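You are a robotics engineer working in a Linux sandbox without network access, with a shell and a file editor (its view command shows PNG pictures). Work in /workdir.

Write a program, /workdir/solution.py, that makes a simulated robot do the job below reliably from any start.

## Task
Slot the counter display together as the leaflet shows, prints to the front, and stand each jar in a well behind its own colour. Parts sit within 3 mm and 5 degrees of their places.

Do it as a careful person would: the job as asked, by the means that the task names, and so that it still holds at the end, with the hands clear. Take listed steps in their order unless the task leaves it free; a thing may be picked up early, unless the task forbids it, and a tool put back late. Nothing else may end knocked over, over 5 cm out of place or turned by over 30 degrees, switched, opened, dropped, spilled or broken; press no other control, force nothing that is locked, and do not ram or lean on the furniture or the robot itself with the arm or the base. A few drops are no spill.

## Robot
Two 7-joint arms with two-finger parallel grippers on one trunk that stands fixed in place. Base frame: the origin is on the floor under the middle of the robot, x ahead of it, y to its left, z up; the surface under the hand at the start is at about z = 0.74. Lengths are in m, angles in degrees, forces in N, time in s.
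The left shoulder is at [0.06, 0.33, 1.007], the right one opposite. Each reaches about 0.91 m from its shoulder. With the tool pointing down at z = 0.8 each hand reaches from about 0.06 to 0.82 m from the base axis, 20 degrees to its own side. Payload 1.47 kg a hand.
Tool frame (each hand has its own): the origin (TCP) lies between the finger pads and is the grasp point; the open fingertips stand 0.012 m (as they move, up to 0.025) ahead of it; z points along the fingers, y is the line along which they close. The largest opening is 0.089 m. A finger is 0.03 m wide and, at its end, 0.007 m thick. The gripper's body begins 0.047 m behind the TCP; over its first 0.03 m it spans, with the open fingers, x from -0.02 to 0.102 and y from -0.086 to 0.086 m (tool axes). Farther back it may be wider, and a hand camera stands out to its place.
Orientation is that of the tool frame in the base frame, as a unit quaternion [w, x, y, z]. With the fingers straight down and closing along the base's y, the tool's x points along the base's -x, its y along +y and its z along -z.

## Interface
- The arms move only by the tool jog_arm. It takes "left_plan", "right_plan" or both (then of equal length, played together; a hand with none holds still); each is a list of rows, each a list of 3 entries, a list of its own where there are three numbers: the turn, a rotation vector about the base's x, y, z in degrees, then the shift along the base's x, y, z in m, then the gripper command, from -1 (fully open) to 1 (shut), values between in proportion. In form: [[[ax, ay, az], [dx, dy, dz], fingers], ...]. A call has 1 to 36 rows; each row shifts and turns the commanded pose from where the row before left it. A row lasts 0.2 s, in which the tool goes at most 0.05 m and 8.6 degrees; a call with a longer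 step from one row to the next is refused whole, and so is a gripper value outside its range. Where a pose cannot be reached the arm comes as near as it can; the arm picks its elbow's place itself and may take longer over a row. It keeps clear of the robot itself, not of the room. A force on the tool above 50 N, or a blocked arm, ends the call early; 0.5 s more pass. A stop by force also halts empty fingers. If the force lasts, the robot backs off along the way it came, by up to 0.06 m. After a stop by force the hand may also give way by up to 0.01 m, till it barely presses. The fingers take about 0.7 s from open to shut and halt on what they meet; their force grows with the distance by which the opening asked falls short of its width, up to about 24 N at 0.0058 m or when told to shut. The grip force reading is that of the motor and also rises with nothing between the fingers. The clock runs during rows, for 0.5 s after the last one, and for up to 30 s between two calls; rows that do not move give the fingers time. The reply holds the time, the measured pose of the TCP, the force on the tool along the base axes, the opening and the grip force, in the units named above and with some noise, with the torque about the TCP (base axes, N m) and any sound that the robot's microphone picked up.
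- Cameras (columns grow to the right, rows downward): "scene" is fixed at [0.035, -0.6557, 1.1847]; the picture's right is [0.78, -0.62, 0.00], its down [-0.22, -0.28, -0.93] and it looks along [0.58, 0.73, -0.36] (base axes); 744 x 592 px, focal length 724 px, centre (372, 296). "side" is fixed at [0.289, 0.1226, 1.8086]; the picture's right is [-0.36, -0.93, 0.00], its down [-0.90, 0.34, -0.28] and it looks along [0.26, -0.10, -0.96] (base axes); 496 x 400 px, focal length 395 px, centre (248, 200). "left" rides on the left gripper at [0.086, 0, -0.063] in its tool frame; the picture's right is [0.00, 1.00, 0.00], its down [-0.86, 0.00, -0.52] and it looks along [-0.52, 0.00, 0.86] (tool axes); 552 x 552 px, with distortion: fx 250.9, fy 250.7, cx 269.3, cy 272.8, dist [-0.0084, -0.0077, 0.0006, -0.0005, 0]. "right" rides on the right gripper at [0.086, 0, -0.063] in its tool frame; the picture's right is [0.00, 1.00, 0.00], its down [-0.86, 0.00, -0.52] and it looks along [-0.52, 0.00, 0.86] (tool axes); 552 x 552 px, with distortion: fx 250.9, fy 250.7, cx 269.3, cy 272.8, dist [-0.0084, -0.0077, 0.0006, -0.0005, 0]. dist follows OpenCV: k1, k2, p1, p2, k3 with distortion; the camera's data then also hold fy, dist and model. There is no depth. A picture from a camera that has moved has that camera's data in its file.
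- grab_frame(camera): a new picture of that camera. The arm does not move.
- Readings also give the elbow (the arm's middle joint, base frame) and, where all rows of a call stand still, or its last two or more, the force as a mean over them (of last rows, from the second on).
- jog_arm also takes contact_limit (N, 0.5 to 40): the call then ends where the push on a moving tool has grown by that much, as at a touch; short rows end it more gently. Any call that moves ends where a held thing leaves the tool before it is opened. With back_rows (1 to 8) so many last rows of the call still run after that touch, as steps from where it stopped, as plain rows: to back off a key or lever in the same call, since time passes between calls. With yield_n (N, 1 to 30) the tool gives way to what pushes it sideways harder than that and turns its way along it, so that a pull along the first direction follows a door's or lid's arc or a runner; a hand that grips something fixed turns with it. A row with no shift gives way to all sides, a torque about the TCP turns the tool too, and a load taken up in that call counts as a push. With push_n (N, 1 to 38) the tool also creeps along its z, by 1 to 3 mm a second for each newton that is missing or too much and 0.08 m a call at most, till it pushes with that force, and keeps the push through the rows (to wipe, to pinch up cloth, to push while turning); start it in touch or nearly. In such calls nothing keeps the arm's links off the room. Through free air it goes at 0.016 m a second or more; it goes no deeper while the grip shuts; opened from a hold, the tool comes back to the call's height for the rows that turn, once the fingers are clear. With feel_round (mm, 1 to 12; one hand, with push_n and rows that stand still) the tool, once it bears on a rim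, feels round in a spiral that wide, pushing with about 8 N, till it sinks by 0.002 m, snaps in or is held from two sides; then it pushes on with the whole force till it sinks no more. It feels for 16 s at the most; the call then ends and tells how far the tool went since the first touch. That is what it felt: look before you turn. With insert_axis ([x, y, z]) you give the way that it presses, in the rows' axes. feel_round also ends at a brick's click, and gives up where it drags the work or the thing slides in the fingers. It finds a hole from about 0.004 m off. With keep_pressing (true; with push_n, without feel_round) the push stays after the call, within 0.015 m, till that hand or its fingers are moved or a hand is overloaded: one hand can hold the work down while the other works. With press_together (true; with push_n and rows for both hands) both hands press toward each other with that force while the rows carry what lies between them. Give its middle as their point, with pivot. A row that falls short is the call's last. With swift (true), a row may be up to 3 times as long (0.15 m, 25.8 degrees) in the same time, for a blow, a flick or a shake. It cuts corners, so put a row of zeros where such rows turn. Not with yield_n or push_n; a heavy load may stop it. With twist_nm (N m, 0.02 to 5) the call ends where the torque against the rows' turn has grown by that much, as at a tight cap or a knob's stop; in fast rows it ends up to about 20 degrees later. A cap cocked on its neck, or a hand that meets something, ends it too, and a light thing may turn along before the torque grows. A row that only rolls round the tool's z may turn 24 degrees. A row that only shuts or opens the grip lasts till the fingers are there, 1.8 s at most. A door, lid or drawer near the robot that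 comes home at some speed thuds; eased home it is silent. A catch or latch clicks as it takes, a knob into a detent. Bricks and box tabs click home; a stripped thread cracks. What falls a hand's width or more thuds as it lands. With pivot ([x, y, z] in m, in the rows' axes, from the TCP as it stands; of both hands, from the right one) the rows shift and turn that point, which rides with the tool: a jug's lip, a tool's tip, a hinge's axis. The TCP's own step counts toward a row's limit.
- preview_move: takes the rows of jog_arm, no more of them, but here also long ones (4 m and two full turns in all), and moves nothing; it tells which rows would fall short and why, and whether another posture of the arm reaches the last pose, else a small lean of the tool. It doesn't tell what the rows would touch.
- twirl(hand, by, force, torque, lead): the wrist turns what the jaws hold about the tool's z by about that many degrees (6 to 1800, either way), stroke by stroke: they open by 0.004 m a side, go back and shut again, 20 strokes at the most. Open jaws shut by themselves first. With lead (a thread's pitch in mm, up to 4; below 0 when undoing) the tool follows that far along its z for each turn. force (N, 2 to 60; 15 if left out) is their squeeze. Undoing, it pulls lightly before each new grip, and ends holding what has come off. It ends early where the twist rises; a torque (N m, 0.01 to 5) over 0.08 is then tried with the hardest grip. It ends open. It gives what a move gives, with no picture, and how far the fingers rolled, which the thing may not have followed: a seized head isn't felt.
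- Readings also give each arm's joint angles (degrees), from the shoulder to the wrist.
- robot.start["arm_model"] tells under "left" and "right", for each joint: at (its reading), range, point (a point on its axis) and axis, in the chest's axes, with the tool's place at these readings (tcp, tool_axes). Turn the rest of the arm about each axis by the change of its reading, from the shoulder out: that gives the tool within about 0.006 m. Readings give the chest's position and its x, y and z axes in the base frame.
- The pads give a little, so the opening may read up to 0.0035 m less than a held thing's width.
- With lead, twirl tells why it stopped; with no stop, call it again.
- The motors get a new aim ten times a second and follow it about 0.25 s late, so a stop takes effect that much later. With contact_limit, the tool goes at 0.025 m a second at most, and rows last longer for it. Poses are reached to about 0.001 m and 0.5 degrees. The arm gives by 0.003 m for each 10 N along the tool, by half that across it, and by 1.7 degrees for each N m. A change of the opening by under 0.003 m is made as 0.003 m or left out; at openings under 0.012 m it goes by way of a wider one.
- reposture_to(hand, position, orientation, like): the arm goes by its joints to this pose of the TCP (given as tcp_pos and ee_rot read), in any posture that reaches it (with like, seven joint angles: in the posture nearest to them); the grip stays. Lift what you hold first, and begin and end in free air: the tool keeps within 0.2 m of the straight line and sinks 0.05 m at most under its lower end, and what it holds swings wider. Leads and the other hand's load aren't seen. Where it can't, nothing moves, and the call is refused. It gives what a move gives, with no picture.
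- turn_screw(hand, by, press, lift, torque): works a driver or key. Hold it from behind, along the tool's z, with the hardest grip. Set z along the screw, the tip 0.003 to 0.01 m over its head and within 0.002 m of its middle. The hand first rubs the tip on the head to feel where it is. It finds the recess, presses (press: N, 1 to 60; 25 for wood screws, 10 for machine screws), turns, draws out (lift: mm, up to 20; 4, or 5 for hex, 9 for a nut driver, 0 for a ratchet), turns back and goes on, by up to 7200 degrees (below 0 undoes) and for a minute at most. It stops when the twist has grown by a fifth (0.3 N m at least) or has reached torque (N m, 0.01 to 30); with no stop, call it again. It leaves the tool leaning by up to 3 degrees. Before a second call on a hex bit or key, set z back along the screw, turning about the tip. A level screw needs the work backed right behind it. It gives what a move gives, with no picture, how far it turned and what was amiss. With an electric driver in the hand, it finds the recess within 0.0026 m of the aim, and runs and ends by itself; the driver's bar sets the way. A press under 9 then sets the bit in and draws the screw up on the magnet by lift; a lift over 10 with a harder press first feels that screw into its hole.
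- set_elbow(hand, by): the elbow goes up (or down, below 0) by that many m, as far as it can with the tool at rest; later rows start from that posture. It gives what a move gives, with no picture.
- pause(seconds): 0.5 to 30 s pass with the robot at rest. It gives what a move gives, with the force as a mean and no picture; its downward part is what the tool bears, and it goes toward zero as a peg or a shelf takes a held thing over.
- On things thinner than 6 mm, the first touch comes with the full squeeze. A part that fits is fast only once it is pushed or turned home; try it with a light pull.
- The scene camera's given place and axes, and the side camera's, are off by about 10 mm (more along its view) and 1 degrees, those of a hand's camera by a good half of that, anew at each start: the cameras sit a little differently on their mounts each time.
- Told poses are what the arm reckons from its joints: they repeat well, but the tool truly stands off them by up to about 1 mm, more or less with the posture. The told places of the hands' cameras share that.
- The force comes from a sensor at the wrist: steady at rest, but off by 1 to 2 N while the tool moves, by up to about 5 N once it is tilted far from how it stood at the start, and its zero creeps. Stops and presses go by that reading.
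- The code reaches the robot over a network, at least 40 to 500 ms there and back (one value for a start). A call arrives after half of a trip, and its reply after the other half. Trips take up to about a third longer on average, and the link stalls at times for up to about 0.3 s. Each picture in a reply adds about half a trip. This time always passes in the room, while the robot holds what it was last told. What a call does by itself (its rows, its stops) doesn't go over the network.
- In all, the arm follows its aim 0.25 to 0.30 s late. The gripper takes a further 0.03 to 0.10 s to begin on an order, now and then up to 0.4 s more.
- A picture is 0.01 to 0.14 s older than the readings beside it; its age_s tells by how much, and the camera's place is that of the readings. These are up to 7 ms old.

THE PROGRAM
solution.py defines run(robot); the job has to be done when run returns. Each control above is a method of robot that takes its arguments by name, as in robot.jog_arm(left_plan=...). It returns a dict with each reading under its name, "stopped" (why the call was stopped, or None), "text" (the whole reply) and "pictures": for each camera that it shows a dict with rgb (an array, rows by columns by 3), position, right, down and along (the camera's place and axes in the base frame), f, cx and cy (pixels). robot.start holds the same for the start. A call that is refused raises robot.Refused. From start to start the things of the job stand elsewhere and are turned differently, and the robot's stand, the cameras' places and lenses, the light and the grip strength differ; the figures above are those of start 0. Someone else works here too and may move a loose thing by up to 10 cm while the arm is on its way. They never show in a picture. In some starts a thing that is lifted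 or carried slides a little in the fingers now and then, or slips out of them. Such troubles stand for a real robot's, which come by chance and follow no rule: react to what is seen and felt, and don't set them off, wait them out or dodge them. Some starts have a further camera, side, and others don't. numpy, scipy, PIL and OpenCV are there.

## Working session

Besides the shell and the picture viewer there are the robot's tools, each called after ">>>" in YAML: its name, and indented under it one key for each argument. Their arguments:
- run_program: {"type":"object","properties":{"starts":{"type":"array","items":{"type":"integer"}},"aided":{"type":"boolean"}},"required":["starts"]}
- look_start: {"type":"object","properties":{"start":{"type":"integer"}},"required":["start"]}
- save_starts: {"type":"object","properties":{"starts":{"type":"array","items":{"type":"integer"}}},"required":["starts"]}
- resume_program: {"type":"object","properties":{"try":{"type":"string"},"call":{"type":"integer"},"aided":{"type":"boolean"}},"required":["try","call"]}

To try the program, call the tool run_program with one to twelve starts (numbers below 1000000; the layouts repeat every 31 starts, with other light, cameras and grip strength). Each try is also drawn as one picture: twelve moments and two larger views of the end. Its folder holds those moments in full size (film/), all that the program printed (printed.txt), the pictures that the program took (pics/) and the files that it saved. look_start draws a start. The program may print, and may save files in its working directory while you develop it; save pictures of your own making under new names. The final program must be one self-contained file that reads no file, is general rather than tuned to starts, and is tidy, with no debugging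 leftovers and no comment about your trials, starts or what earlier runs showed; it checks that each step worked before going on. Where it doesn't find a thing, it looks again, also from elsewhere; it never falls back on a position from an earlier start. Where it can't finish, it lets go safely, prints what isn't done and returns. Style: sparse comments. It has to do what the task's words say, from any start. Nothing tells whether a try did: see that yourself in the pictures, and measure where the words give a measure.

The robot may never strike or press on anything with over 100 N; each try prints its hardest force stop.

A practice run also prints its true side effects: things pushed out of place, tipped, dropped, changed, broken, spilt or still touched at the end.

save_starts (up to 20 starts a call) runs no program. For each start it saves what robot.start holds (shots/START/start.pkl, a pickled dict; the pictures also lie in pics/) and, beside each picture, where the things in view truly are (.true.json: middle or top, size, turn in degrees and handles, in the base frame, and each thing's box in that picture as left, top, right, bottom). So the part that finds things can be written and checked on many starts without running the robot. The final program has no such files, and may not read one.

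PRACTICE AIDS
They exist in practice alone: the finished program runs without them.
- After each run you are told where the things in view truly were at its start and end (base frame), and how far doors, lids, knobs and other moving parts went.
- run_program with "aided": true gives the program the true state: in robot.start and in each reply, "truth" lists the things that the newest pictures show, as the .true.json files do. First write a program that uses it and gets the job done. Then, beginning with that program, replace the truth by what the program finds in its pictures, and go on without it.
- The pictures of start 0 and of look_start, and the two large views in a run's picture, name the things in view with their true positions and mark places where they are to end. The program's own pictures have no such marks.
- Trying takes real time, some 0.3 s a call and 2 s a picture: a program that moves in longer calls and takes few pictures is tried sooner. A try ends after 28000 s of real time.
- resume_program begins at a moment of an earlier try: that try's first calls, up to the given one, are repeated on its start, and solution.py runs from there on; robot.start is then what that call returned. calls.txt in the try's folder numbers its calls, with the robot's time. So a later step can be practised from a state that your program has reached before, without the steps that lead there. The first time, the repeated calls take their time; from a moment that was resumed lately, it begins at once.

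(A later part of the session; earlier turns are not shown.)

```bash
cd /workdir; cat src/d_grasps.py
```

```text
# closing, width: the thing's axis that the fingers shut along, and its size there; spans: other sizes to pinch;
# mouth, hover: heights over the seat; pivot: height in the thing about which it may lean as it goes in
Handling = namedtuple("Handling", "closing width spans depths mouth hover pivot")
HANDLING = {"side": Handling(Y, 5, (13, 44, 57), (14, 22, 30), 14, 24, None),
            "deck": Handling(X, 54, (15,), (8, 10.5), 13, 22, 8),
            "back": Handling(X, 5, (24,), (14, 22, 30), 40, 100, 48),
            "riser": Handling(X, 5, (), (10, 14, 18), 40, 100, None),
            "front": Handling(X, 5, (44,), (7, 8.5), 15.5, 54, None),
            "header": Handling(X, 5, (75,), (14, 22, 30), 16, 36, 10),
            "jar": Handling(Y, 36, (), (12, 16, 22), 11, 28, None)}
# tool: its pose on the thing; out: the way off the thing; depth: how far it is along that way
Grip = namedtuple("Grip", "cost tool width out depth hook", defaults=[None])
# stance: how the tool comes down; scoop, swing: its shifts to get under the edge and, once shut, to raise it
Hook = namedtuple("Hook", "stance opening scoop swing")
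Site = namedtuple("Site", "cost stance opening rise joints")
# One hand's share of a move. Where the other hand takes over, put is the thing's pose at the meeting.
Leg = namedtuple("Leg", "cost hand thing grip take put")
APPROACH, LIFT = 22, 20
DETOUR, HAND_OVER = 14, 7  # the costs of a carry that takes a change of posture, and of a change of hands


def openings(width):
    return [min(88, round(width) + more) for more in ((8, 17, 31) if width < 10 else (6, 12, 22))]


@functools.lru_cache(None)
def grips(kind):
    """Grips from above, by which a thing can be fitted, the surest first."""
    shape, how = SHAPES[kind], HANDLING[kind]
    along = X + Y - how.closing
    places = shape.points @ along
    reach = finger_reach(how.width)
    pad = np.stack(np.meshgrid(np.arange(-14, 15, 2), 0, reach - np.arange(1, 34, 2)), -1).reshape(-1, 3)
    stations = {"jar": [0], "side": [15, 25, 35, 45]}.get(kind, np.arange(-84, 85, 21))
    found = []
    for s, depth, tilt, flip in itertools.product(stations, how.depths, range(-75, 76, 15), (1, -1)):
        if tilt < 0 and kind in ("jar", "side"):
            continue
        z = np.sin(np.radians(tilt)) * along - np.cos(np.radians(tilt)) * Z
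        top = shape.points[np.abs(places - s) < 6, 2].max()
        tip = (s + 8 * (kind == "jar") * z @ along) * along + (top - depth) * Z
        tool = facing(tip - reach * z, z, flip * how.closing)
        P = apply(tool, pad)
        area = 4 * np.any([(np.abs(apply(inv(T), P)) <= half).all(1) for T, half in shape.boxes], 0).sum()
        if area > 150:
            blind = kind == "jar" and tool[0, 0] > 0
            cost = 500 / area + abs(s - shape.middle @ along) / 60 + (tilt / 50) ** 2 + 1.5 * blind
            found.append(Grip(cost, tool, how.width, -z if kind == "jar" else Z, depth + 16 * abs(z @ along)))
    for y, tilt, flip in itertools.product((113, -113), (15, 25, 35), (1, -1)) if kind == "back" else ():
        z = pose(turn=-tilt * Y)[:3, :3] @ -Z  # by an ear, which reaches further
        tip = np.array([0, y, 154.7 - 2.5 * z[0] / z[2]])
        found.append(Grip(10 + tilt / 20, facing(tip - finger_reach(24) * z, z, flip * Y), 24, Z, 10 + 16 * z[0]))
    return sorted(found, key=lambda grip: grip.cost)


@functools.lru_cache(None)
def holds(kind):
    """Grips from every side and along every axis, for a thing that has fallen, the surest first."""
    shape, how, found = SHAPES[kind], HANDLING[kind], []
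    points = skin(shape.boxes, 2.5)
    turns = [(Y, a) for a in range(0, 181, 15)] if kind == "jar" else itertools.product(np.eye(3), range(0, 360, 15))
    for closing, angle in turns:
        z = pose(turn=angle * closing)[:3, :3] @ np.roll(closing, 1)
        frame = facing(shape.middle, z, closing)
        P = apply(inv(frame), points)
        for s in range(-112, 113, 8 if kind in ("jar", "side") else 16):
            lane = P[np.abs(P[:, 0] - s) < 16]
            for depth in (3.6, 7, 11, 18, 26, 33)[kind == "deck":] if len(lane) else ():
                tip = lane[:, 2].min() + depth
                part = lane[lane[:, 2] < tip]
                low, high = part[:, 1].min(), part[:, 1].max()
                width = next((w for w in (how.width, *how.spans) if -2.8 < high - low - w < 1), None)
                small, large = sorted((part[np.abs(part[:, 1] - y) < 0.6][:, ::2] for y in (low, high)), key=len)
                contact, spread = small.mean(0), np.linalg.norm(small.std(0)) + np.linalg.norm(large.std(0))
                bite, opposed = tip - contact[1], np.linalg.norm(large - contact, axis=1).min() < 3
                deep, aside = bite > (6 if kind == "jar" else 3.5 if width == 5 else 1.5), abs(contact[0] - s)
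                if width and opposed and deep and spread > 6 and aside <= (10 if kind == "jar" else 13):
                    cost = (8 + np.linalg.norm(contact) / 5) / spread + 3 / bite + aside / 20
                    tool = frame @ pose((s, (low + high) / 2, tip - finger_reach(width)))
                    found += [Grip(cost, tool @ pose(turn=flip * Z), width, -z, depth) for flip in (0, 180)]
    return sorted(found, key=lambda grip: grip.cost)


@functools.lru_cache(None)
def hooks(kind):
    """Grips for a board that lies too low for the hand: one finger is slanted under an edge and tips it up."""
    found, opening, reach = [], 26, finger_reach(5)
    square = [grip for grip in holds(kind) if (grip.width, grip.depth) == (5, 11) and np.abs(grip.out).max() > 0.99]
    for grip, bite, slant, under in itertools.product(square, (10, 7.5, 5), (22, 38, 48), (1, -1)):
        tool = grip.tool @ pose((bite - grip.depth) * Z)
        edge = np.array([0, 2.5 * under, reach - bite])
        far = np.array([0, edge[1], apply(inv(tool), SHAPES[kind].points)[:, 2].max()])
        scoop = -grip.out * 3.8 / np.sin(np.radians(slant))
        slanted = tool @ pose(edge, -under * slant * X) @ pose((0, -under * (opening / 2 + 0.8), -edge[2]))
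        swing = [apply(tool @ pose(far, -under * slant * k / 4 * X), edge - far) - apply(tool, edge) for k in range(1, 5)]
        hook = Hook(shifted(slanted, -scoop) @ inv(tool), opening, scoop, np.array(swing))
        found.append(Grip(2 * grip.cost + 40 / bite, tool, 5, grip.out, bite, hook))
    return sorted(found, key=lambda grip: grip.cost)


def swung(T, grip):
    """The tool's poses as it hooks a thing that lies at T."""
    hook = grip.hook
    return [T @ shifted(hook.stance @ grip.tool, hook.scoop + d) for d in (0, *hook.swing)]


def squared(grip, grasp):
    """The nearest way for a thing to lie flat between the pads."""
    tool = inv(grip.tool) @ inv(grasp)
    return inv(grip.tool @ facing(tool[:3, 3] * (1, 0, 1), tool[:3, 2] * (1, 0, 1), Y))


def stances(kind, taking):
    """Ways a thing may stand for the hand, as (cost, its pose in its own frame, least rise)."""
    how = HANDLING[kind]
    if kind == "jar":
        yaws = range(-105, 106, 15) if taking else range(-24, 25, 8)
        return [(abs(a) / 90, pose(turn=(0, 0, a)), 0) for a in yaws]
    found = [(0, np.eye(4), 0)]
    if kind == "deck":
        found.append((0, pose(turn=(0, 0, 180)), 0))
    for lean in (2, 3.5, 5.5, 7) if how.pivot else ():
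        pivot = pose((0, 0, 4 if taking else how.pivot))
        rise = 0 if taking else max(0, how.mouth - 4 - 1 / np.tan(np.radians(lean)))
        found.append((1.5 * lean, pivot @ pose(turn=(0, -lean, 0)) @ inv(pivot), rise))
    return found


def backed_off(T, grip, distance):
    """The tool at a distance from its grip on a thing that stands at T."""
    return T @ shifted(grip.tool, distance * grip.out)


def reach_cost(arm, *poses):
    spare, across = min(arm.spare(T) for T in poses), -poses[0][1, 3] * np.sign(arm.shoulder[1])
    return np.inf if spare < 2 or poses[0][2, 2] > -0.1 else max(0, 35 - spare) ** 2 / 400 + max(0, across - 130) / 40


def take_site(arm, room, thing, grip, budget):
    """The cheapest way to get this grip on the thing; None if over the budget."""
    best, itself, options = None, Room([thing]), []
    for cost, stance, _ in [(0, grip.hook.stance, 0)] if grip.hook else stances(thing.kind, True):
        way = [backed_off(thing.T @ stance, grip, d) for d in (0, 14, 32, grip.depth + APPROACH)]
        way += swung(thing.T, grip) if grip.hook else way[:1]
        options.append((cost + reach_cost(arm, way[0], way[3], shifted(way[-1], LIFT * Z)), stance, way))
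    for cost, stance, way in sorted(options, key=lambda option: option[0]):
        if cost >= budget:
            break
        shut, q = room.clearance(apply(way[0], gripper_points(round(grip.width)))), None
        widths = [grip.hook.opening] if grip.hook else openings(grip.width)[::-1]
        for opening in widths if shut >= 1 else ():
            own = itself.clearance(apply(way[0], gripper_points(opening)))
            total = cost + 6 / max(own, 0.1)
            if own < 1.5 or total + 5 / shut >= budget:
                continue
            clear = min(shut, *(room.clearance(apply(T, gripper_points(opening))) for T in way))
            total += 5 / max(clear, 0.01)
            if clear >= 1 and total < budget:
                q = arm.solve(way[0]) if q is None else q
                if arm.margin(q) < 8 or room.clearance(arm.link_points(q)) < 10:
                    break
                total += max(0, 25 - arm.margin(q)) / 10
                if total < budget:
                    best, budget = Site(total, stance, opening, 0, arm.solve(way[-1], q)), total
    return best


def put_site(arm, room, thing, seat, grip, budget, like=None):
    """The cheapest way to leave the thing in its seat, turned much like a given stance; None if over the budget."""
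    how, best, options = HANDLING[thing.kind], None, []
    opening = openings(grip.width)[0]
    for cost, stance, rise in stances(thing.kind, False):
        ends = [shifted(seat @ stance @ grip.tool, h * Z) for h in (rise, how.hover)]
        if like is None or gap(stance, like)[1] < 20:
            options.append((cost + reach_cost(arm, *ends), stance, rise))
    for cost, stance, rise in sorted(options, key=lambda option: option[0]):
        tool, q = seat @ stance @ grip.tool, None
        points = apply(tool, gripper_points(opening))
        if cost >= budget or Room([Thing(thing.kind, seat @ stance)]).clearance(points) < 1.5:
            break
        while rise <= how.mouth - 4 and cost + rise / 6 < budget:
            clear = room.clearance(points + rise * Z)
            if clear >= 1.5 and cost + rise / 6 + 7 / clear < budget:
                q = arm.solve(shifted(tool, rise * Z)) if q is None else q
                if arm.margin(q) < 8 or room.clearance(arm.link_points(q)) < 10:
                    break
                clear = min(clear, *(room.clearance(points + (rise + h) * Z) for h in (14, 32)))
                total = cost + rise / 6 + 7 / max(clear, 0.1) + max(0, 25 - arm.margin(q)) / 10
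                if clear >= 1.5 and total < budget:
                    best, budget = Site(total, stance, opening, rise, q), total
            rise += max(1.5, 2 - clear)
    return best


def carry_cost(arm, room, thing, grip, joints, goal):
    """The cost of carrying the thing from a posture to a pose of the tool."""
    start = shifted(arm.frames(joints)[0], LIFT * Z)
    points = np.vstack([gripper_points(round(grip.width)), apply(inv(grip.tool), thing.shape.points)])
    way = clear_way(arm, room, points, start, joints, goal)
    if way is None:
        return DETOUR
    return gap(start, goal)[1] / 120 + (max(T[2, 3] for T in way) - goal[2, 3]) / 100


def over_seat(leg, seat):
    return shifted(seat @ leg.put.stance @ leg.grip.tool, HANDLING[leg.thing.kind].hover * Z)


def doubted(grip, hand, failed):
    alike = [gap(leg.grip.tool, grip.tool)[1] < 20 for leg in failed if leg.hand is hand]
    return grip._replace(cost=grip.cost + len(alike) + 3 * sum(alike))


def direct_plan(hands, choices, seat, failed):
    """Which hand takes which thing to the seat, and how. choices pairs each thing with the room round it."""
    best, budget, patience = [], 40, np.inf
    for grip, hand in itertools.product(grips(choices[0][0].kind), hands):
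        grip, (thing, room) = doubted(grip, hand, failed), choices[0]
        put = put_site(hand.arm, room, thing, seat, grip, budget - grip.cost - 0.6)
        for thing, room in choices if put else ():
            take = take_site(hand.arm, room, thing, grip, budget - grip.cost - put.cost)
            if take:
                leg = Leg(grip.cost + put.cost + take.cost, hand, thing, grip, take, put)
                cost = leg.cost + carry_cost(hand.arm, room, thing, grip, take.joints, over_seat(leg, seat))
                if cost < budget:
                    best, budget, patience = [leg._replace(cost=cost)], cost, 40 * cost
        patience -= 1
        if patience < 0:
            break
    return best


def effort(legs):
    return sum(leg.cost for leg in legs) + HAND_OVER * (len(legs) - 1)


def second_grip(thing, first, second):
    """How a grip can be had while the other hand still has its own, or None."""
    itself = Room([Thing(thing.kind, np.eye(4))])
    holder = Room(boxes=[(first.tool @ T, half) for w in (first.width, openings(first.width)[1])
                         for T, half in gripper_boxes(w)])
    for cost, stance, _ in sorted(stances(thing.kind, True), key=lambda option: option[0]):
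        angle = np.degrees(np.arccos(np.clip(first.tool[:3, 2] @ (stance @ second.tool)[:3, 2], -1, 1)))
        for opening in openings(second.width)[:0:-1] if angle > 55 and cost < 2 else ():
            way = [apply(backed_off(stance, second, d), gripper_points(opening)) for d in (0, 15, 35, 65)]
            if itself.clearance(way[0]) > 3 and all(holder.clearance(points) > 9 for points in way):
                return Site(cost, stance, opening, 0, None)
    return None


def entries(taker, T):
    """Poses from which a hand may go for a thing that the other one holds at T."""
    return [backed_off(T @ taker.take.stance, taker.grip, taker.grip.depth + APPROACH + more) for more in (30, 55, 85)]


def can_come(taker, T, room):
    arm, points = taker.hand.arm, gripper_points(13)
    for entry in entries(taker, T):
        q = arm.solve(entry)
        if arm.margin(q) > 8 and room.clearance(apply(entry, points)) > 8:
            if clear_way(arm, room, points, *taker.hand.ready(q[6]), entry):
                return True
    return False


def meeting(room, giver, taker, joints, goal, base):
    """A pose of the thing at which both hands can hold it, and the taker's posture there; or None."""
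    tools = [giver.grip.tool, taker.take.stance @ taker.grip.tool]
    middle = (tools[0] + tools[1])[:3, 3] / 2
    wrists = [apply(tool, (0, 0, -250)) - middle for tool in tools]
    frame = facing(middle, giver.hand.side * (wrists[0] - wrists[1]), wrists[0] + wrists[1] + 0.1 * X + 0.2 * Z)
    points = np.vstack([giver.thing.shape.points, *(apply(tool, gripper_points(44)[::3]) for tool in tools)])
    thing, arms = giver.thing, (giver.hand.arm, taker.hand.arm)
    turns = sorted(itertools.product((0, 20, -20), (-20, 0, -45, 20, -75, 90, 180, -125), (0, 25, -25)),
                   key=lambda turn: np.abs(np.add(turn, (0, 20, 0))).sum())
    places = [(base[0] + dx, y, z) for z in (840, 890, 940, 1000) for dx in (-70, -130) for y in (0, -90, 90, -170, 170)]
    for turn in turns[:40]:
        poses = (pose(place, turn) @ facing((0, 0, 0), Y, Z) @ inv(frame) for place in places)
        poses = (T for T in poses if all(arm.spare(T @ tool) > 30 for arm, tool in zip(arms, tools)))
        for T in itertools.islice((T for T in poses if room.clearance(apply(T, points), 30) > 28), 2):
            mine, theirs = (arm.solve(T @ tool) for arm, tool in zip(arms, tools))
            if min(arms[0].margin(mine), arms[1].margin(theirs)) < 14:
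                continue
            links = arms[0].link_points(mine), arms[1].link_points(theirs)
            clear = room.clearance(np.vstack(links)), Room(boxes=arms[0].link_boxes(mine)).clearance(links[1])
            if (min(clear) > 20 and carry_cost(arms[0], room, thing, giver.grip, joints, T @ tools[0]) < DETOUR
                    and (goal is None or carry_cost(arms[1], room, thing, taker.grip, theirs, goal) < DETOUR)
                    and can_come(taker, T, room.plus([Thing(thing.kind, T)], arms[0].bulk(mine, giver.grip.width)))):
                return T, theirs
    return None


def relay_plan(hands, thing, room, seat, failed, base):
    """A way to the seat that passes the thing from hand to hand, once or twice."""
    takes, puts = [], []
    for hand in hands:
        mine, budget = [], 30
        for grip in (doubted(grip, hand, failed) for grip in holds(thing.kind) + hooks(thing.kind)):
            site = grip.cost < budget and take_site(hand.arm, room, thing, grip, budget - grip.cost)
            if site:
                mine.append(Leg(grip.cost + site.cost, hand, thing, grip, site, None))
                budget = min(budget, mine[-1].cost + 2.5)
        takes += sorted(mine, key=lambda leg: leg.cost)[:12]
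        for grip in grips(thing.kind):
            site = put_site(hand.arm, room, thing, seat, grip, 20)
            puts += [Leg(grip.cost + site.cost, hand, thing, grip, None, site)] if site else []
    puts = sorted(puts, key=lambda leg: leg.cost)[:60]
    spares = holds(thing.kind)[:400:3]
    chains = [(a, b) for a in takes for b in puts if a.hand is not b.hand]
    chains += [(a, Leg(3 + grip.cost, a.hand.other, thing, grip, None, None), b)
               for a in takes for b in puts[::2] if a.hand is b.hand for grip in spares]
    known, tries = {}, 30
    for chain in sorted(chains, key=lambda chain: sum(leg.cost for leg in chain)):
        legs = [chain[0]]
        for giver, taker in zip(chain, chain[1:]):
            key = giver.grip.tool.tobytes(), taker.grip.tool.tobytes(), giver.hand
            if key not in known:
                known[key] = second_grip(thing, giver.grip, taker.grip)
            if known[key] is None:
                break
            legs.append(taker._replace(take=known[key]))
        else:
            joints, tries = legs[0].take.joints, tries - 1
            for k, (giver, taker) in enumerate(zip(chain, chain[1:])):
                found = meeting(room, legs[k], legs[k + 1], joints, taker.put and over_seat(taker, seat), base)
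                if found is None:
                    known[giver.grip.tool.tobytes(), taker.grip.tool.tobytes(), giver.hand] = None
                    break
                legs[k], joints = legs[k]._replace(put=found[0]), found[1]
            else:
                return legs
            if not tries:
                break
    return []


def gaze(target, azimuth, elevation, distance, spin):
    """The tool pose whose camera sees the target clear of the fingers."""
    out = pose(turn=(0, 0, azimuth))[:3, :3] @ pose(turn=(0, -elevation, 0))[:3, 0]
    sight = facing(target + distance * out, -out, np.cross(out, Z)) @ pose(turn=(0, 0, spin))
    return sight @ inv(pose(NOMINAL_MOUNT[:3, 3], (0, -17, 0)))
```

```bash
cd /workdir; cat src/e_cell.py
```

```text
MAT = (-192, 100), (-423, 423), (-BASE_THICK - 9, -BASE_THICK)
# How far a thing may be off its estimate, in its own axes: at first sight, under the hand, and in the display
LOOSE = {"base": (9, 9, 9, 0.3, 0.3, 3), "side": (3, 2, 0.7, 2, 0.3, 1), "deck": (4, 4, 0.7, 0.3, 0.3, 2),
         "jar": (4, 4, 0.7, 0.2, 0.2, 0), **dict.fromkeys(CROSS_BOARDS, (2, 3, 0.7, 0.3, 2, 1))}
CLOSE = {**LOOSE, "side": (1, 2, 0.2, 2, 0.1, 1), **dict.fromkeys(CROSS_BOARDS, (2, 1, 0.2, 0.1, 2, 1))}
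FITTED = {"base": None, "side": (0.4, 0.3, 0.2, 0.7, 0.1, 0.2), "deck": (0.5, 0.7, 0.3, 0.2, 0.3, 0.2),
          "jar": (0.7, 0.7, 0.5, 0.3, 0.3, 0), **dict.fromkeys(CROSS_BOARDS, (0.4, 0.6, 0.3, 0.2, 0.7, 0.2))}
ARM_ERROR = (0.5, 0.5, 0.5, 0.12, 0.12, 0.12)
PARTS = [(kind, None) for kind in (*CROSS_BOARDS, "side", "side", "deck", "deck")]
PARTS += 2 * [("jar", colour) for colour in HUES]


def overlaps(thing, things, depth=1):
    points = np.vstack([thing.shape.points, [T[:3, 3] for T, _ in thing.shape.boxes]])
    return Room(things).clearance(apply(thing.T, points)) < -depth


def showing(views, thing):
    centre = apply(thing.T, thing.shape.points.mean(0))
    return [v for v in views if v.inside(v.project(centre), -20) and np.linalg.norm(v.camera[:3, 3] - centre) < 560]


def recognise(kind, colour, views, things, rests, centre, extent, count=1):
    """Things of a kind that show round a centre and are not among the known ones, the clearest first."""
    found = []
    for T in sweep(views, Thing(kind, np.eye(4), colour), rests, centre, extent, 3 + 2 * count):
        thing = Thing(kind, T, colour)
        seen = showing(views, thing)
        length = 0 if kind == "side" else 1
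        ranges = {0: (5, 1), 1: (5, 1)} if kind == "jar" else {length: (24, 1.5), 1 - length: (4, 1), 5: (2, 1)}
        if search(seen, thing, things, nearby(T, ranges), 1.8, 100) > 0.2 and not overlaps(thing, things):
            share, points = fit(seen, {thing: LOOSE[kind]}, things)[thing]
            if share > 0.4 and points > 30:
                found.append((share, thing))
    kept = []
    for _, thing in sorted(found, key=lambda pair: -pair[0]):
        if not overlaps(thing, things + kept):
            kept.append(thing)
    return kept[:count]


def fallen(kind, colour, views, things, cloud, guesses):
    """The pose, of any sort, in which a thing of this kind best explains a cloud of points, or None.

    The guesses are tried too. The last of them is where it was, and there it may be mostly hidden.
    """
    shape, best, most = SHAPES[kind], None, 0
    poses = list(jar_poses(views, Thing(kind, np.eye(4), colour), things, cloud, 3) if colour
                 else outline_poses(shape, cloud, 8))
    if kind == "deck":
        poses += [T @ pose(DECK_THICK * Z, 180 * Y) for T in poses[:3]]
    for T in poses + guesses:
        thing = Thing(kind, T, colour)
        if kind in CROSS_BOARDS and not print_shows(thing, views, things):
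            thing.T = T @ pose(turn=180 * Z)
        ranges = {**dict.fromkeys(range(3), (4, 2)), **dict.fromkeys((3, 4) if colour else (), (8, 8))}
        search(views, thing, things, nearby(thing.T, ranges, shape.middle), 1.8, 80)
        share, points = fit(views, {thing: (5, 5, 5, 5, 5, 0 if colour else 5)}, things, (4, 3, 2, 1.5))[thing]
        merit = (share - (0.45 if colour else 0.58)) * points - (10 if T is guesses[-1] and not colour else 45)
        if merit > most and not overlaps(thing, things, 3):
            best, most = thing.T, merit
    if not colour or best is None:
        return best
    axis = best[:3, 2]
    if abs(axis[2]) > np.cos(np.radians(10)):  # it can't rest that little off upright
        thing = Thing(kind, facing(apply(best, shape.middle), axis * Z, Y) @ pose(-shape.middle), colour)
        fit(views, {thing: (5, 5, 5, 0, 0, 0)}, things, (3, 2, 1.5))
        return thing.T
    return facing(best[:3, 3], axis, np.cross(axis, 0.3 * X - Z))


def holder(thing):
    """The blocks between which a board stands at the start."""
    apart, half = {"side": (50, 3), "header": (61, 7)}.get(thing.kind, (70, 3))
    frame = thing.T @ pose(turn=(0, 0, 90 * (thing.kind == "side")))
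    return [box((x * half, x * (half + 8.5)), (y - 9, y + 9), (0, 12), frame) for x in (1, -1) for y in (apart, -apart)]


def label_colours(front, views, things):
    """The colours printed on the front board, in the order of the wells."""
    strength = np.zeros((len(WELLS), len(HUES)))
    blockers = [b for thing in things for b in thing.boxes()]
    for view, (i, y) in itertools.product(views, enumerate(WELLS)):
        P = apply(front.T, [(-3, y + dy, z) for dy in range(-18, 19, 4) for z in range(14, 32, 3)])
        px = view.project(P)
        px = px[view.inside(px) & ~hidden(P, view.camera[:3, 3], blockers + view.hands)]
        strength[i] += [sample(view.layer(colour), px).sum() for colour in HUES]
    order = max(itertools.permutations(range(len(HUES))), key=lambda p: strength[range(len(WELLS)), p].sum())
    if (strength.argmax(1) != order).sum() > 1:
        raise Trouble("the colours on the front board can't be read")
    return [list(HUES)[k] for k in order]


class Cell:
    """Both hands, and what is known of the things round them."""

    def __init__(self, robot):
        readings = dict(robot.start)
        self.hands = left, right = [Hand(robot, name, readings) for name in ("left", "right")]
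        left.other, right.other = right, left
        self.base, self.things, self.lost, self.leaflet = None, [], [], []
        self.fixtures = [box((330, 1200), (-700, 700), (TABLE, TABLE + 185))]

    def room(self, without=None, boxes=()):
        return Room([t for t in self.things if t is not without], [*self.fixtures, *self.leaflet, *boxes], TABLE)

    def way(self, hand, start, joints, goal):
        if Room(boxes=hand.other.bulk()).clearance(apply(goal, hand.points())) < 5:
            return None
        return clear_way(hand.arm, self.room(hand.held, hand.other.bulk()), hand.points(), start, joints, goal)

    def glide(self, hand, goal):
        way = self.way(hand, hand.aim, hand.joints, goal)
        if way is None or way and not hand.can(way):
            return False
        if not hand.move(way, 16 if hand.held else 30):
            raise Trouble(f"the {hand.name} hand was stopped on its way")
        return True

    def park(self, hand):
        if not hand.held:
            hand.open(13, wait=False)
        if not any(self.retire(h) and h is hand for h in (hand, hand.other, hand) if h is hand or not h.held):
            raise Trouble(f"the {hand.name} hand finds no way out")

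    def retire(self, hand):
        """Takes a hand out of the way. Returns whether it got there."""
        goals = [hand.ready(share * hand.joints[6])[0] for share in (1, 0.6, 0)]
        if gap(hand.T, goals[0])[0] < 20 or any(self.glide(hand, goal) for goal in goals):
            return True
        high = shifted(hand.aim, np.clip(goals[0][:3, 3] - hand.aim[:3, 3], (-150, -100, 0), (0, 100, 300)))
        hand.move(route(hand.arm, self.room(hand.held, hand.other.bulk()), hand.points(), hand.aim, high) or [])
        return hand.T[2, 3] > high[2, 3] - 40 and hand.reposture(*hand.ready(0))

    def travel(self, hand, goal):
        """Goes there directly, or by way of a fresh posture. Returns whether there was a way."""
        if self.glide(hand, goal):
            return True
        if hand.held:
            hand.raise_elbow()
            if self.glide(hand, goal):
                return True
        q = hand.arm.solve(goal)
        if hand.arm.margin(q) < 4 or self.way(hand, *hand.ready(q[6]), goal) is None:
            return False
        self.park(hand)
        return hand.reposture(*hand.ready(q[6])) and self.glide(hand, goal)

    def withdraw(self, hand, height, touch=8):
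        """Goes up, or back along the fingers, whichever leaves more room."""
        room = self.room(hand.held)

        def merit(way):
            steps = trace([hand.aim, *way], 5)[1:]
            return min(min(room.clearance(apply(T, hand.points())), hand.arm.spare(T) + 2) for T in steps)

        back = -hand.aim[:3, 2]
        ways = [[shifted(hand.aim, height * unit(Z + k * back) / max(0.6, unit(Z + k * back)[2]))] for k in (0, 1, 9)]
        return hand.move(max(ways, key=lambda way: round(merit(way))), 5, touch)

    def fits(self, hand, T, room):
        q = hand.arm.solve(T) if hand.arm.spare(T) > 10 else None
        return (hand.arm.margin(q) > 12 and room.clearance(apply(T, gripper_points(13))) > 16
                and room.clearance(hand.arm.link_points(q)) > 10)

    def glance(self, hand, target, swing, elevation, spin, distance=360):
        """Views of the target from the front, swung toward the hand's side: one, or none if it can't be had."""
        room = self.room(boxes=hand.other.bulk())
        for higher, further, turn in itertools.product((0, 10, 20, -12), (0, 40), np.add(spin, (0, 45, -45, 90, -90))):
            T = gaze(target, 180 - hand.side * swing, min(89, elevation + higher), distance + further, hand.side * turn)
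            if self.fits(hand, T, room) and self.travel(hand, T):
                return [hand.look()]
        return []

    def scan(self, hand, target, *angles):
        """A view of the target and some more from close beside it, to tell depth by."""
        views, start = self.glance(hand, target, *angles, 330), hand.aim
        for d in ((0, 55, 0), (-45, 0, -25), (0, -55, 0), (45, 0, 25)) if views else ():
            if len(views) < 4 and self.glide(hand, start @ pose(d)):
                views.append(hand.look())
        return views

    def calibrate(self, hand):
        """Finds the base and, from several views of it, how the camera sits on the hand."""
        rests = [pose((0, 0, TABLE + BASE_THICK + dz), (0, 0, a)) for dz in (0, 10, 20) for a in range(-9, 10, 3)]
        for x, y in ((600, 60), (650, -100), (650, 220), (500, 60)):
            if self.base:
                break
            views = self.glance(hand, np.array([x, y, TABLE]), 0, 62, 0, 380)
            if views:
                self.things = recognise("base", None, views, [], rests, (x, y), (220, 260))
                self.base = next(iter(self.things), None)
        if not self.base:
            raise Trouble("the base is not to be seen")
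        views = []
        for angles in ((-5, 50, 0), (-15, 60, 180), (25, 72, 90), (65, 55, 0), (70, 60, 180), (25, 68, 270)):
            for view in self.glance(hand, self.base.T[:3, 3], *angles, 340):
                seen = Thing("base", self.base.T)
                for extent, step, width in ((30, 3, 3), (4, 1, 1.5)):
                    search([view], seen, [], nearby(seen.T, dict.fromkeys(range(3), (extent, step))), width, 100)
                if fit([view], {seen: (5, 5, 5, 1, 1, 1)}, [])[seen][0] > 0.4:
                    view.error = inv(view.tool) @ self.base.T @ inv(seen.T) @ view.tool
                    views.append(view)
            fit(views, {self.base: LOOSE["base"]}, [], (3, 1.5), ARM_ERROR, [hand.mount], {hand.mount: NOMINAL_MOUNT})
        if len(views) < 3:
            raise Trouble(f"the {hand.name} camera can't be set by the base")
        return views

    def place_leaflet(self, face):
        self.leaflet = [box((0, 400), (-650, 190), (-60, 260), face)]

    def rests(self, kind, turn):
        """Ways that a thing may stand on the mat, turned by so much at most."""
        yaws = [0] if kind == "jar" else range(-turn, turn + 1, 3)
        return [pose((self.base.T[2, 3] - BASE_THICK) * Z, (turn_of(self.base.T)[2] + a) * Z) for a in yaws]

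    def astray(self, thing):
        return not thing.upright() or abs(thing.T[2, 3] - self.base.T[2, 3] + BASE_THICK) > 4

    def missing(self, views, things):
        """Those things that the views should show and don't."""
        found = fit(views, dict.fromkeys(things), self.things, (3,), slack=2.5)
        return [t for t in things if found[t][1] > 40 * len(views) and found[t][0] < 0.25]

    def inspect(self, centre, elevation):
        """Views of a place, and the points in them that no known thing explains."""
        hand = self.hands[int(centre[1] < 0)]
        self.park(hand.other)
        views = self.scan(hand, centre, 0, elevation, 90)
        cloud = edge_cloud(views, np.arange(TABLE - 6, centre[2] + 180, 3)) if len(views) > 2 else np.zeros((0, 3))
        for angles in ((40, 55, 0), (-30, 55, 0)):
            views += self.glance(hand, centre, *angles, 330)
        return views, cloud[cloud[:, 0] < self.base.T[0, 3] + 150]

    def forget(self, things):
        for thing in (t for t in things if t in self.things):
            thing.placed = None
            self.things.remove(thing)
            self.lost.append(thing)

    def seek(self, lost):
        """Looks for things that are not where they were, further and further round."""
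        first = apply(lost[0].T, lost[0].shape.middle)
        first[2] = np.clip(first[2] - 120, TABLE + 30, TABLE + 100)
        others = [apply(self.base.T, (x, y, 0)) for x in (-110, 20) for y in range(-400, 401, 200)]
        others.sort(key=lambda p: np.linalg.norm(p - first))
        for centre, elevation in zip((first, first, *others), itertools.cycle((72, 89))):
            self.forget(lost)
            views, cloud = self.inspect(centre, elevation)
            near = [t for t in self.things if np.linalg.norm(t.T[:2, 3] - centre[:2]) < 250]
            lost += self.missing(views, [t for t in near if t.kind == "jar" or not t.placed and t is not self.base])
            self.forget(lost)
            for thing in lost if views else ():
                loose = cloud[Room(self.things, self.fixtures[1:], TABLE).depths(cloud) > 3]
                rests = self.rests(thing.kind, 45 if thing.kind == "deck" else 6)
                standing = recognise(thing.kind, thing.colour, views, self.things, rests, centre, (170, 170))
                T = fallen(thing.kind, thing.colour, views, self.things, loose, [t.T for t in (*standing, thing)])
                if T is not None:
                    thing.T = T
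                    self.things.append(thing)
                    self.lost.remove(thing)
            lost = [t for t in lost if t not in self.things]
            if not lost:
                return

    def survey(self):
        """Finds the base and every part. Returns the colours on the front board."""
        for hand in self.hands:
            hand.open(13, wait=False)
            hand.move([shifted(hand.T, max(1, 1080 - hand.T[2, 3]) * Z)])
            hand.reposture(*hand.ready(0))
        views = []
        for hand in self.hands:
            views += self.calibrate(hand)
            self.place_leaflet(self.base.T @ pose((130, 0, -BASE_THICK), (0, 15, 0)))
            for angles in ((0, 75, 90), (35, 55, 0), (-25, 50, 0)):
                views += self.glance(hand, apply(self.base.T, (-40, 290 * hand.side, 0)), *angles)
            self.park(hand)
        for offer in ((-120, 420), (0, 150), (-200, 100), (0, 450), None):
            missing = self.take_stock(views)
            if not missing:
                break
            if offer is None:
                raise Trouble(f"not found: {missing}")
            for hand in self.hands:
                views += self.glance(hand, apply(self.base.T, (offer[0], offer[1] * hand.side, 0)), 20, 70, 90)
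                self.park(hand)
        mounts = [hand.mount for hand in self.hands]
        fit(views, {t: LOOSE[t.kind] for t in self.things}, self.things, (2.5, 1.5), ARM_ERROR, mounts,
            dict.fromkeys(mounts, NOMINAL_MOUNT))
        self.fixtures = [box(*MAT, self.base.T), box((-102, 103), (-138, 138), (-BASE_THICK, -9), self.base.T)]
        for thing in self.things:
            thing.places.append(thing.T)
            self.fixtures += holder(thing) if thing.kind in ("side", *CROSS_BOARDS) else []
        return label_colours(next(t for t in self.things if t.kind == "front"), views, self.things)

    def take_stock(self, views):
        """Adds the parts that show in the views. Returns those still missing."""
        missing = []
        for kind, colour in dict.fromkeys(PARTS):
            count = PARTS.count((kind, colour)) - sum((t.kind, t.colour) == (kind, colour) for t in self.things)
            if count:
                rests, centre = self.rests(kind, 24 if kind == "deck" else 6), apply(self.base.T, (-60, 0, 0))
                found = recognise(kind, colour, views, self.things, rests, centre, (210, 480), count)
                self.things += found
                missing += [colour or kind] * (count - len(found))
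        return missing
```

```bash
cd /workdir; cat src/f_job.py
```

```text
Step = namedtuple("Step", "name kind colour seat")
NUDGES = [(0, 0), (0, 0), (0.5, 0.5), (-0.5, -0.5), (0, 0), (1, -1), (-1, 1), (-0.5, 0.5), (0.5, -0.5),
          (0, 1.5), (0, -1.5), (0, 0)]


def seated(thing, seat):
    """The pose that the thing would have in the seat, turned as it is where that is free."""
    yaw = np.degrees(np.arctan2(*(inv(seat) @ thing.T)[1::-1, 0]))
    return seat @ pose(turn=(0, 0, {"jar": yaw, "deck": 180 * round(yaw / 180)}.get(thing.kind, 0)))


def misfit(thing, seat):
    """How far the thing stands off its seat along x and y, and over it, at the worst points."""
    points = thing.shape.points[thing.shape.points[:, 2] < 60]
    d = apply(thing.T, points) - apply(seated(thing, seat), points)
    return (*np.abs(d[:, :2]).max(0), d[:, 2].max())


class Job(Cell):
    def __init__(self, robot):
        super().__init__(robot)
        self.steps, self.tries, self.failed = [], collections.Counter(), collections.defaultdict(list)

    @property
    def done(self):
        return {thing.placed: thing for thing in self.things if thing.placed}

    def leaflet_steps(self, colours):
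        """The leaflet's steps. Each seat is worked out from the parts that it rests on."""
        def in_groove(y):
            def seat():
                first = self.done.get("left side board") if y < 0 else None
                drift = apply(inv(self.base.T) @ first.T, (0, 0, 40))[1] - SPAN if first else 0
                return self.base.T @ pose((0, y + np.clip(drift, -0.6, 0.6), -GROOVE_DEPTH))
            return seat

        def across(u, engaged, bottom):
            def seat():
                a, b = (apply(self.done[side + " side board"].T, (u, 0, engaged)) for side in ("left", "right"))
                return facing((a + b) / 2, self.base.T[:3, 2], a - b) @ pose((0, 0, bottom - engaged))
            return seat

        def on(name, p):
            def seat():
                T = self.done[name].T
                return facing(T[:3, 3], T[:3, 2], T[:3, 1] * np.sign(T[:3, 1] @ self.base.T[:3, 1])) @ pose(p)
            return seat

        steps = [Step("left side board", "side", None, in_groove(SPAN)),
                 Step("right side board", "side", None, in_groove(-SPAN)),
                 Step("lower deck", "deck", None, across(-38.5, 54, 44)),
                 Step("upper deck", "deck", None, across(35, 99, 89)),
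                 Step("back board", "back", None, across(68, 70, GROOVE_DEPTH)),
                 Step("riser", "riser", None, across(2, 70, GROOVE_DEPTH)),
                 Step("front board", "front", None, across(-70.5, 36, GROOVE_DEPTH)),
                 Step("header", "header", None, on("back board", (0, 0, 137.5)))]
        return steps + [Step(f"{colour} jar in the {deck}", "jar", colour, on(deck, (0, y, DECK_THICK - WELL_DEPTH)))
                        for deck in ("upper deck", "lower deck") for y, colour in zip(WELLS, colours)]

    def confirm(self, view, thing):
        """Whether the thing still stands there, as far as the view tells. Its place is brought up to date."""
        before, across = thing.T, int(HANDLING[thing.kind].closing[1])
        if len(Edges(view, thing, self.things).P) < 15:
            return True
        ranges = {"jar": {0: (6, 1), 1: (6, 1)}, "deck": {0: (5, 1), 1: (5, 1), 5: (2, 1)}}
        ranges, slack = ranges.get(thing.kind, {across: (1, 1), 4 - across: (4, 0.5)}), CLOSE[thing.kind]
        if self.astray(thing):
            ranges, slack = dict.fromkeys(range(3), (3, 1.5)), (1.5, 1.5, 1.5, 1, 1, thing.kind != "jar")
        search([view], thing, self.things, nearby(before, ranges), 2)
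        if fit([view], {thing: slack}, self.things, priors={thing: before})[thing][0] > 0.4:
            return True
        thing.T = before
        return False

    def strays(self, hand, thing):
        """Looks at a thing and its loose neighbours, and returns those that are gone."""
        view, ahead = hand.look(), apply(hand.T, [(0, 0, 50)])
        near = [t for t in self.things if t is not thing and t.kind in ("jar", "deck") and not t.placed
                and Room([t]).clearance(ahead, far=130) < 130]
        return [thing] * (not self.confirm(view, thing)) + self.missing([view], near)

    def seize(self, leg):
        """Closes the hand that stands round the thing. Returns whether it has it."""
        hand, thing, grip = leg.hand, leg.thing, leg.grip
        lag = (hand.aim - thing.T @ leg.take.stance @ grip.tool)[:3, 3]
        if np.linalg.norm(lag) > 4:
            return False
        if grip.hook:
            under, *swing = swung(shifted(thing.T, max(0, lag[2]) * Z), grip)
            hand.move([under], 1.5, touch=8)
            hand.open(0)
            hand.move(swing, 5, touch=15)
        elif grip.depth < 4:
            hand.move([backed_off(thing.T @ leg.take.stance, grip, -1)], 2)
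        return hand.pinch(thing, grip)

    def fetch(self, leg):
        """Picks the thing up. Returns False if things have moved and it takes a new plan."""
        hand, thing, above = leg.hand, leg.thing, leg.grip.depth + APPROACH

        def tool(distance):
            return backed_off(thing.T @ leg.take.stance, leg.grip, distance)

        self.park(hand.other)
        if not self.travel(hand, tool(above)):
            raise Trouble("there is no way to it")
        hand.open(leg.take.opening)
        gone = self.strays(hand, thing)
        if gone:
            self.seek(gone)
            return False
        hand.move([tool(above), tool(0)], 4, touch=6)
        if gap(hand.T, tool(0))[0] < 3 and self.confirm(hand.look(), thing):
            if self.seize(leg):
                thing.places.append(hand.T @ hand.grasp)
                if not self.withdraw(hand, LIFT, 15):
                    raise Trouble("it does not lift")
                return True
            hand.open(leg.take.opening)
        hand.move([shifted(hand.aim, (tool(above) - tool(0))[:3, 3])], 4, touch=8)
        self.seek([thing])
        raise Trouble("it could not be gripped")

    def hand_over(self, giver, taker):
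        """Passes the held thing to the other hand."""
        hand, thing, above = taker.hand, taker.thing, taker.grip.depth + APPROACH

        def tool(distance):
            return backed_off(thing.T @ taker.take.stance, taker.grip, distance)

        self.park(hand)
        if not self.travel(giver.hand, giver.put @ inv(giver.hand.grasp)):
            raise Trouble("there is no way to the other hand")
        if not any(self.travel(hand, T) for T in entries(taker, thing.T)):
            raise Trouble("the other hand can't come to it")
        hand.open(taker.take.opening)
        for distance in (above - 8, 0):
            self.gauge(giver.hand)
            reached = hand.move([tool(above - 8), tool(distance)], 5, touch=5)
        if reached and hand.pinch(thing, taker.grip):
            giver.hand.open(openings(giver.grip.width)[1])
            hand, taker = giver.hand, giver
        else:
            hand.open(taker.take.opening)
        away = (hand.aim @ inv(taker.grip.tool))[:3, :3] @ taker.grip.out
        hand.move([shifted(hand.aim, (taker.grip.depth + APPROACH + 45) * away)], 6, touch=8)
        self.park(hand)
        if giver.hand.held:
            raise Trouble("the other hand could not grip it")

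    def post(self, hand, thing, seat):
        """Brings the free hand to where its camera sees the thing go in, face on."""
        worker = hand.other
        low = shifted(seat, HANDLING[thing.kind].mouth * Z)
        points = apply(low, thing.shape.points[::len(thing.shape.points) // 60])
        target, face = points.mean(0), self.base.T[:3, int(thing.kind == "side")]
        lowered = [(shifted(T, (seat - thing.T)[:3, 3]), half) for T, half in worker.bulk()]
        room = self.room(boxes=worker.bulk() + lowered)
        blockers = [b for t in self.things if t is not thing for b in t.boxes()]
        blockers += [(low @ inv(worker.grasp) @ T, half) for T, half in gripper_boxes(worker.opening)]
        options = []
        for place in itertools.product(range(60, 301, 15), (28, 42, 56), (230, 290)):
            eye = apply(gaze(target, *place, 0), NOMINAL_MOUNT[:3, 3])
            cost = 3 - 3 * abs(unit(target - eye) @ face) + 4 * hidden(points, eye, blockers).mean() + place[2] / 120
            options += [(cost + 0.3 * (spin % 180 > 0), gaze(target, *place, spin)) for spin in range(0, 360, 45)]
        options.sort(key=lambda option: option[0])
        fitting = (T for _, T in options if self.fits(hand, T, room))
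        if not any(self.travel(hand, T) for T in itertools.islice(fitting, 20)):
            raise Trouble("there is no place to watch from")

    def measure(self, hand, thing, slack, poses, priors=None):
        """Finds the thing and what it goes into in the pictures of both hands."""
        views = [hand.look(), hand.other.look()]
        targets = {t: FITTED[t.kind] for t in self.things if t is self.base or t.placed and t.kind != "jar"}
        before, best = {t: t.T for t in (*targets, thing)}, None
        for searching in (False, True):
            if searching:
                search(views, thing, self.things, poses, 2)
            found = fit(views, {**targets, thing: slack}, self.things, (3.5, 2, 1.5), ARM_ERROR, priors=priors)
            if best is None or found[thing][0] > best[0][0] + 0.03:
                best = found[thing], {t: t.T for t in before if t is thing or found[t][0] > 0.55}
            for t, T in before.items():
                t.T = T
            if best[0][0] > 0.8:
                break
        (share, points), after = best
        if share < 0.4 or points < 30:
            return False
        for t, T in after.items():
            t.T = T
        return True

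    def gauge(self, hand):
        """Measures how the thing sits in the fingers."""
        if not hand.holding():
            raise Trouble("it has slipped out")
        thing, closing = hand.held, np.abs(hand.hold.tool[:3, 1]).round()
        firm = closing @ HANDLING[thing.kind].closing
        slack = np.r_[np.where(closing, 0.7, 4), np.where(closing, 3, 0.2 if firm else 2.5)]
        slack[5] *= thing.kind != "jar"
        grasp = squared(hand.hold, hand.grasp) if firm else hand.grasp
        poses = nearby(hand.T, {0: (12, 2), 2: (12, 2), 4: (8, 1)}, (0, 0, 15))
        if not firm:
            poses = np.vstack([poses, nearby(hand.T, {3: (8, 1), 4: (20, 1.5), 5: (4, 1)}, (0, 0, 20))])
        if not self.measure(hand, thing, slack, poses @ grasp, {thing: hand.T @ grasp}):
            raise Trouble("it is not seen in the hand")
        hand.grasp = inv(hand.T) @ thing.T

    def insert(self, leg, step):
        """Lines the held thing up over its seat, lets it in as far as the fingers can go, and lets go."""
        hand, thing, how, site = leg.hand, leg.thing, HANDLING[step.kind], leg.put

        def tool(rise, nudge=(0, 0)):
            return shifted(step.seat() @ site.stance, (*nudge, rise)) @ inv(hand.grasp)

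        extra = (8,) if step.kind == "jar" else (24, 12)
        high = how.hover + next((h for h in extra if hand.arm.spare(tool(how.hover + h)) > 8), 0)
        if step.kind == "jar":
            across = apply(inv(self.base.T), [thing.T[:3, 3], step.seat()[:3, 3]])[:, 1]
            if abs(across[0]) > 170:
                self.glide(hand, shifted(tool(high), (170 * np.sign(across[0]) - across[1]) * self.base.T[:3, 1]))
        if not self.travel(hand, tool(high)):
            raise Trouble("there is no way to its place")
        self.post(hand.other, thing, step.seat() @ site.stance)
        self.gauge(hand)
        grip = leg.grip._replace(tool=inv(hand.grasp))
        site = put_site(hand.arm, self.room(thing), thing, step.seat(), grip, 40, site.stance) or site
        hand.move([tool(high), tool(how.hover), tool(how.mouth + 6)], 4, touch=5)
        for attempt, nudge in enumerate(NUDGES):
            self.gauge(hand)
            if gap(hand.T, tool(0))[1] > 10:
                raise Trouble("it can't be turned into line")
            end = site.rise or -0.5
            hand.move([tool(how.mouth + 5, nudge), tool(how.mouth + 2, nudge), tool(end, nudge)], 1.4, touch=5)
            self.gauge(hand)
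            x, y, over = misfit(thing, step.seat() @ site.stance)
            in_line = x < 3 and y < (0.6 + 0.2 * attempt if thing.kind == "side" else 3)
            if in_line and over < min(site.rise + 3, how.mouth - 2.5):
                hand.open(site.opening)
                self.withdraw(hand, leg.grip.depth + APPROACH - 6)
                return
            hand.move([shifted(hand.aim, (how.mouth + 6 - min(over, how.mouth)) * Z)], 3)
        raise Trouble("it does not go in")

    def settle(self, leg, step):
        """Checks that the thing sits home, and presses it with the shut fingertips if it stands high."""
        hand, thing, how = leg.hand, leg.thing, HANDLING[step.kind]
        slack = (1.5, 1.5, 6, 1.5, 1.5, 0.7 * (thing.kind != "jar"))
        for force in (6, 12, None):
            heights, home = np.arange(-1, max(0, misfit(thing, step.seat())[2]) + 1), seated(thing, step.seat())
            poses = np.array([between(shifted(thing.T, (h - heights[-1]) * Z), shifted(home, h * Z), share)
                              for h in heights for share in (0, 0.25, 0.5, 0.75, 1)])
            if not self.measure(hand, thing, slack, poses):
                break
            x, y, over = misfit(thing, step.seat())
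            if max(x, y) > 4 or over > how.mouth:
                break
            if over < 2:
                thing.placed = step.name
                return
            if force:
                down = shifted(thing.T @ inv(hand.grasp), (leg.grip.depth - over - 1) * Z)
                hand.open(0)
                hand.move([shifted(down, (over + 6) * Z), down], 1.4, touch=force)
                hand.move([shifted(down, (APPROACH - 4) * Z)], 4)
        thing.T = home
        self.seek([thing])
        raise Trouble("it was not seen to sit right")

    def put_back(self, hand):
        """Sets the held thing down where it has rested before, or else right under the hand."""
        thing, opening, end = hand.held, openings(hand.hold.width)[0], None
        for goal in (T @ inv(hand.grasp) for T in thing.places[::-1]):
            if end is None and hand.holding() and self.room(thing).clearance(apply(goal, gripper_points(opening))) > -1:
                with contextlib.suppress(Trouble):
                    self.park(hand.other)
                    end = shifted(goal, -Z) if self.travel(hand, shifted(goal, LIFT * Z)) else None
        if hand.holding():
            lowest = apply(thing.T, thing.shape.points)[:, 2].min()
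            hand.move([shifted(hand.aim, (TABLE - lowest) * Z) if end is None else end], 2, touch=5)
            hand.open(opening)
        hand.held = None
        self.withdraw(hand, 50)

    def recover(self):
        """Frees the hands after a step went wrong, and finds what they had."""
        for hand in self.hands:
            thing = hand.held
            if thing:
                self.put_back(hand)
                self.seek([thing])

    def candidates(self, step):
        return [t for t in self.things if (t.kind, t.colour) == (step.kind, step.colour) and not t.placed]

    def plan(self, step):
        """A way to do the step, or none; one that clears up a fallen thing comes first."""
        things, seat, failed = self.candidates(step), step.seat(), self.failed[step.name]
        way_in = [Thing(step.kind, shifted(seat, h * Z)) for h in np.linspace(0, HANDLING[step.kind].hover, 3)]
        blocking = {t for t in self.things if t is not self.base and not t.placed and overlaps(t, way_in)}
        for group in (*([t] for t in things if self.astray(t)), [t for t in things if not self.astray(t)]):
            group = [t for t in group if blocking <= {t}]
            if group:
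                plans = [direct_plan(self.hands, [(t, self.room(t)) for t in group], seat, failed)]
                if not plans[0] or effort(plans[0]) > DETOUR:
                    plans.append(relay_plan(self.hands, group[0], self.room(group[0]), seat, failed, self.base.T[:3, 3]))
                if any(plans):
                    return min(filter(None, plans), key=effort)
        return []

    def attempt(self, step):
        """One try at a step."""
        for thing in self.candidates(step):
            if np.all(np.less(misfit(thing, step.seat()), (4, 4, 2.5))):
                thing.placed = step.name
                return
        self.tries[step.name] += 1
        legs = self.plan(step)
        if not legs:
            self.tries[step.name] += 2
            self.seek([t for t in self.lost + self.things if t.kind == step.kind and not t.placed
                       and t.colour == step.colour])
            raise Trouble("no grip fits" if self.candidates(step) else "it is not to be seen")
        try:
            if self.fetch(legs[0]):
                for giver, taker in zip(legs, legs[1:]):
                    self.hand_over(giver, taker)
                self.insert(legs[-1], step)
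                self.settle(legs[-1], step)
        except Trouble:
            self.failed[step.name] += legs
            self.recover()
            raise

    def open_steps(self):
        return [step for step in self.steps if step.name not in self.done]

    def next_step(self):
        """The first open step. A jar that gives trouble waits for the others; a board holds up all the rest."""
        steps = self.open_steps()
        if steps and steps[0].kind == "jar":
            steps.sort(key=lambda step: self.tries[step.name] // 6)
        return steps[0] if steps and self.tries[steps[0].name] < 9 else None

    def review(self):
        """Looks the display over, and seeks what has been knocked out of it."""
        views = []
        for hand in self.hands[::-1]:
            self.park(hand.other)
            views += self.glance(hand, apply(self.base.T, (0, 0, 90)), 15, 50, 0, 300)
        gone = self.missing(views, [t for t in self.done.values() if t.kind in ("jar", "header")])
        if gone:
            self.seek(gone)

    def work(self):
        self.steps = self.leaflet_steps(self.survey())
        for _ in range(3):
            for step in iter(self.next_step, None):
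                try:
                    self.attempt(step)
                except Trouble as trouble:
                    print(f"Trouble with the {step.name}: {trouble}.")
            self.review()
            if not self.next_step():
                return

    def finish(self):
        """Lets go of what is still held and takes the hands away."""
        for hand in self.hands:
            with contextlib.suppress(Trouble):
                if hand.held:
                    self.put_back(hand)
        for hand in self.hands:
            with contextlib.suppress(Trouble):
                self.park(hand)


def run(robot):
    job = Job(robot)
    try:
        job.work()
    except Trouble as trouble:
        print(f"Stopped: {trouble}.")
    job.finish()
    for name in [step.name for step in job.open_steps()] if job.steps else ["whole job"]:
        print(f"Not done: the {name}.")
```

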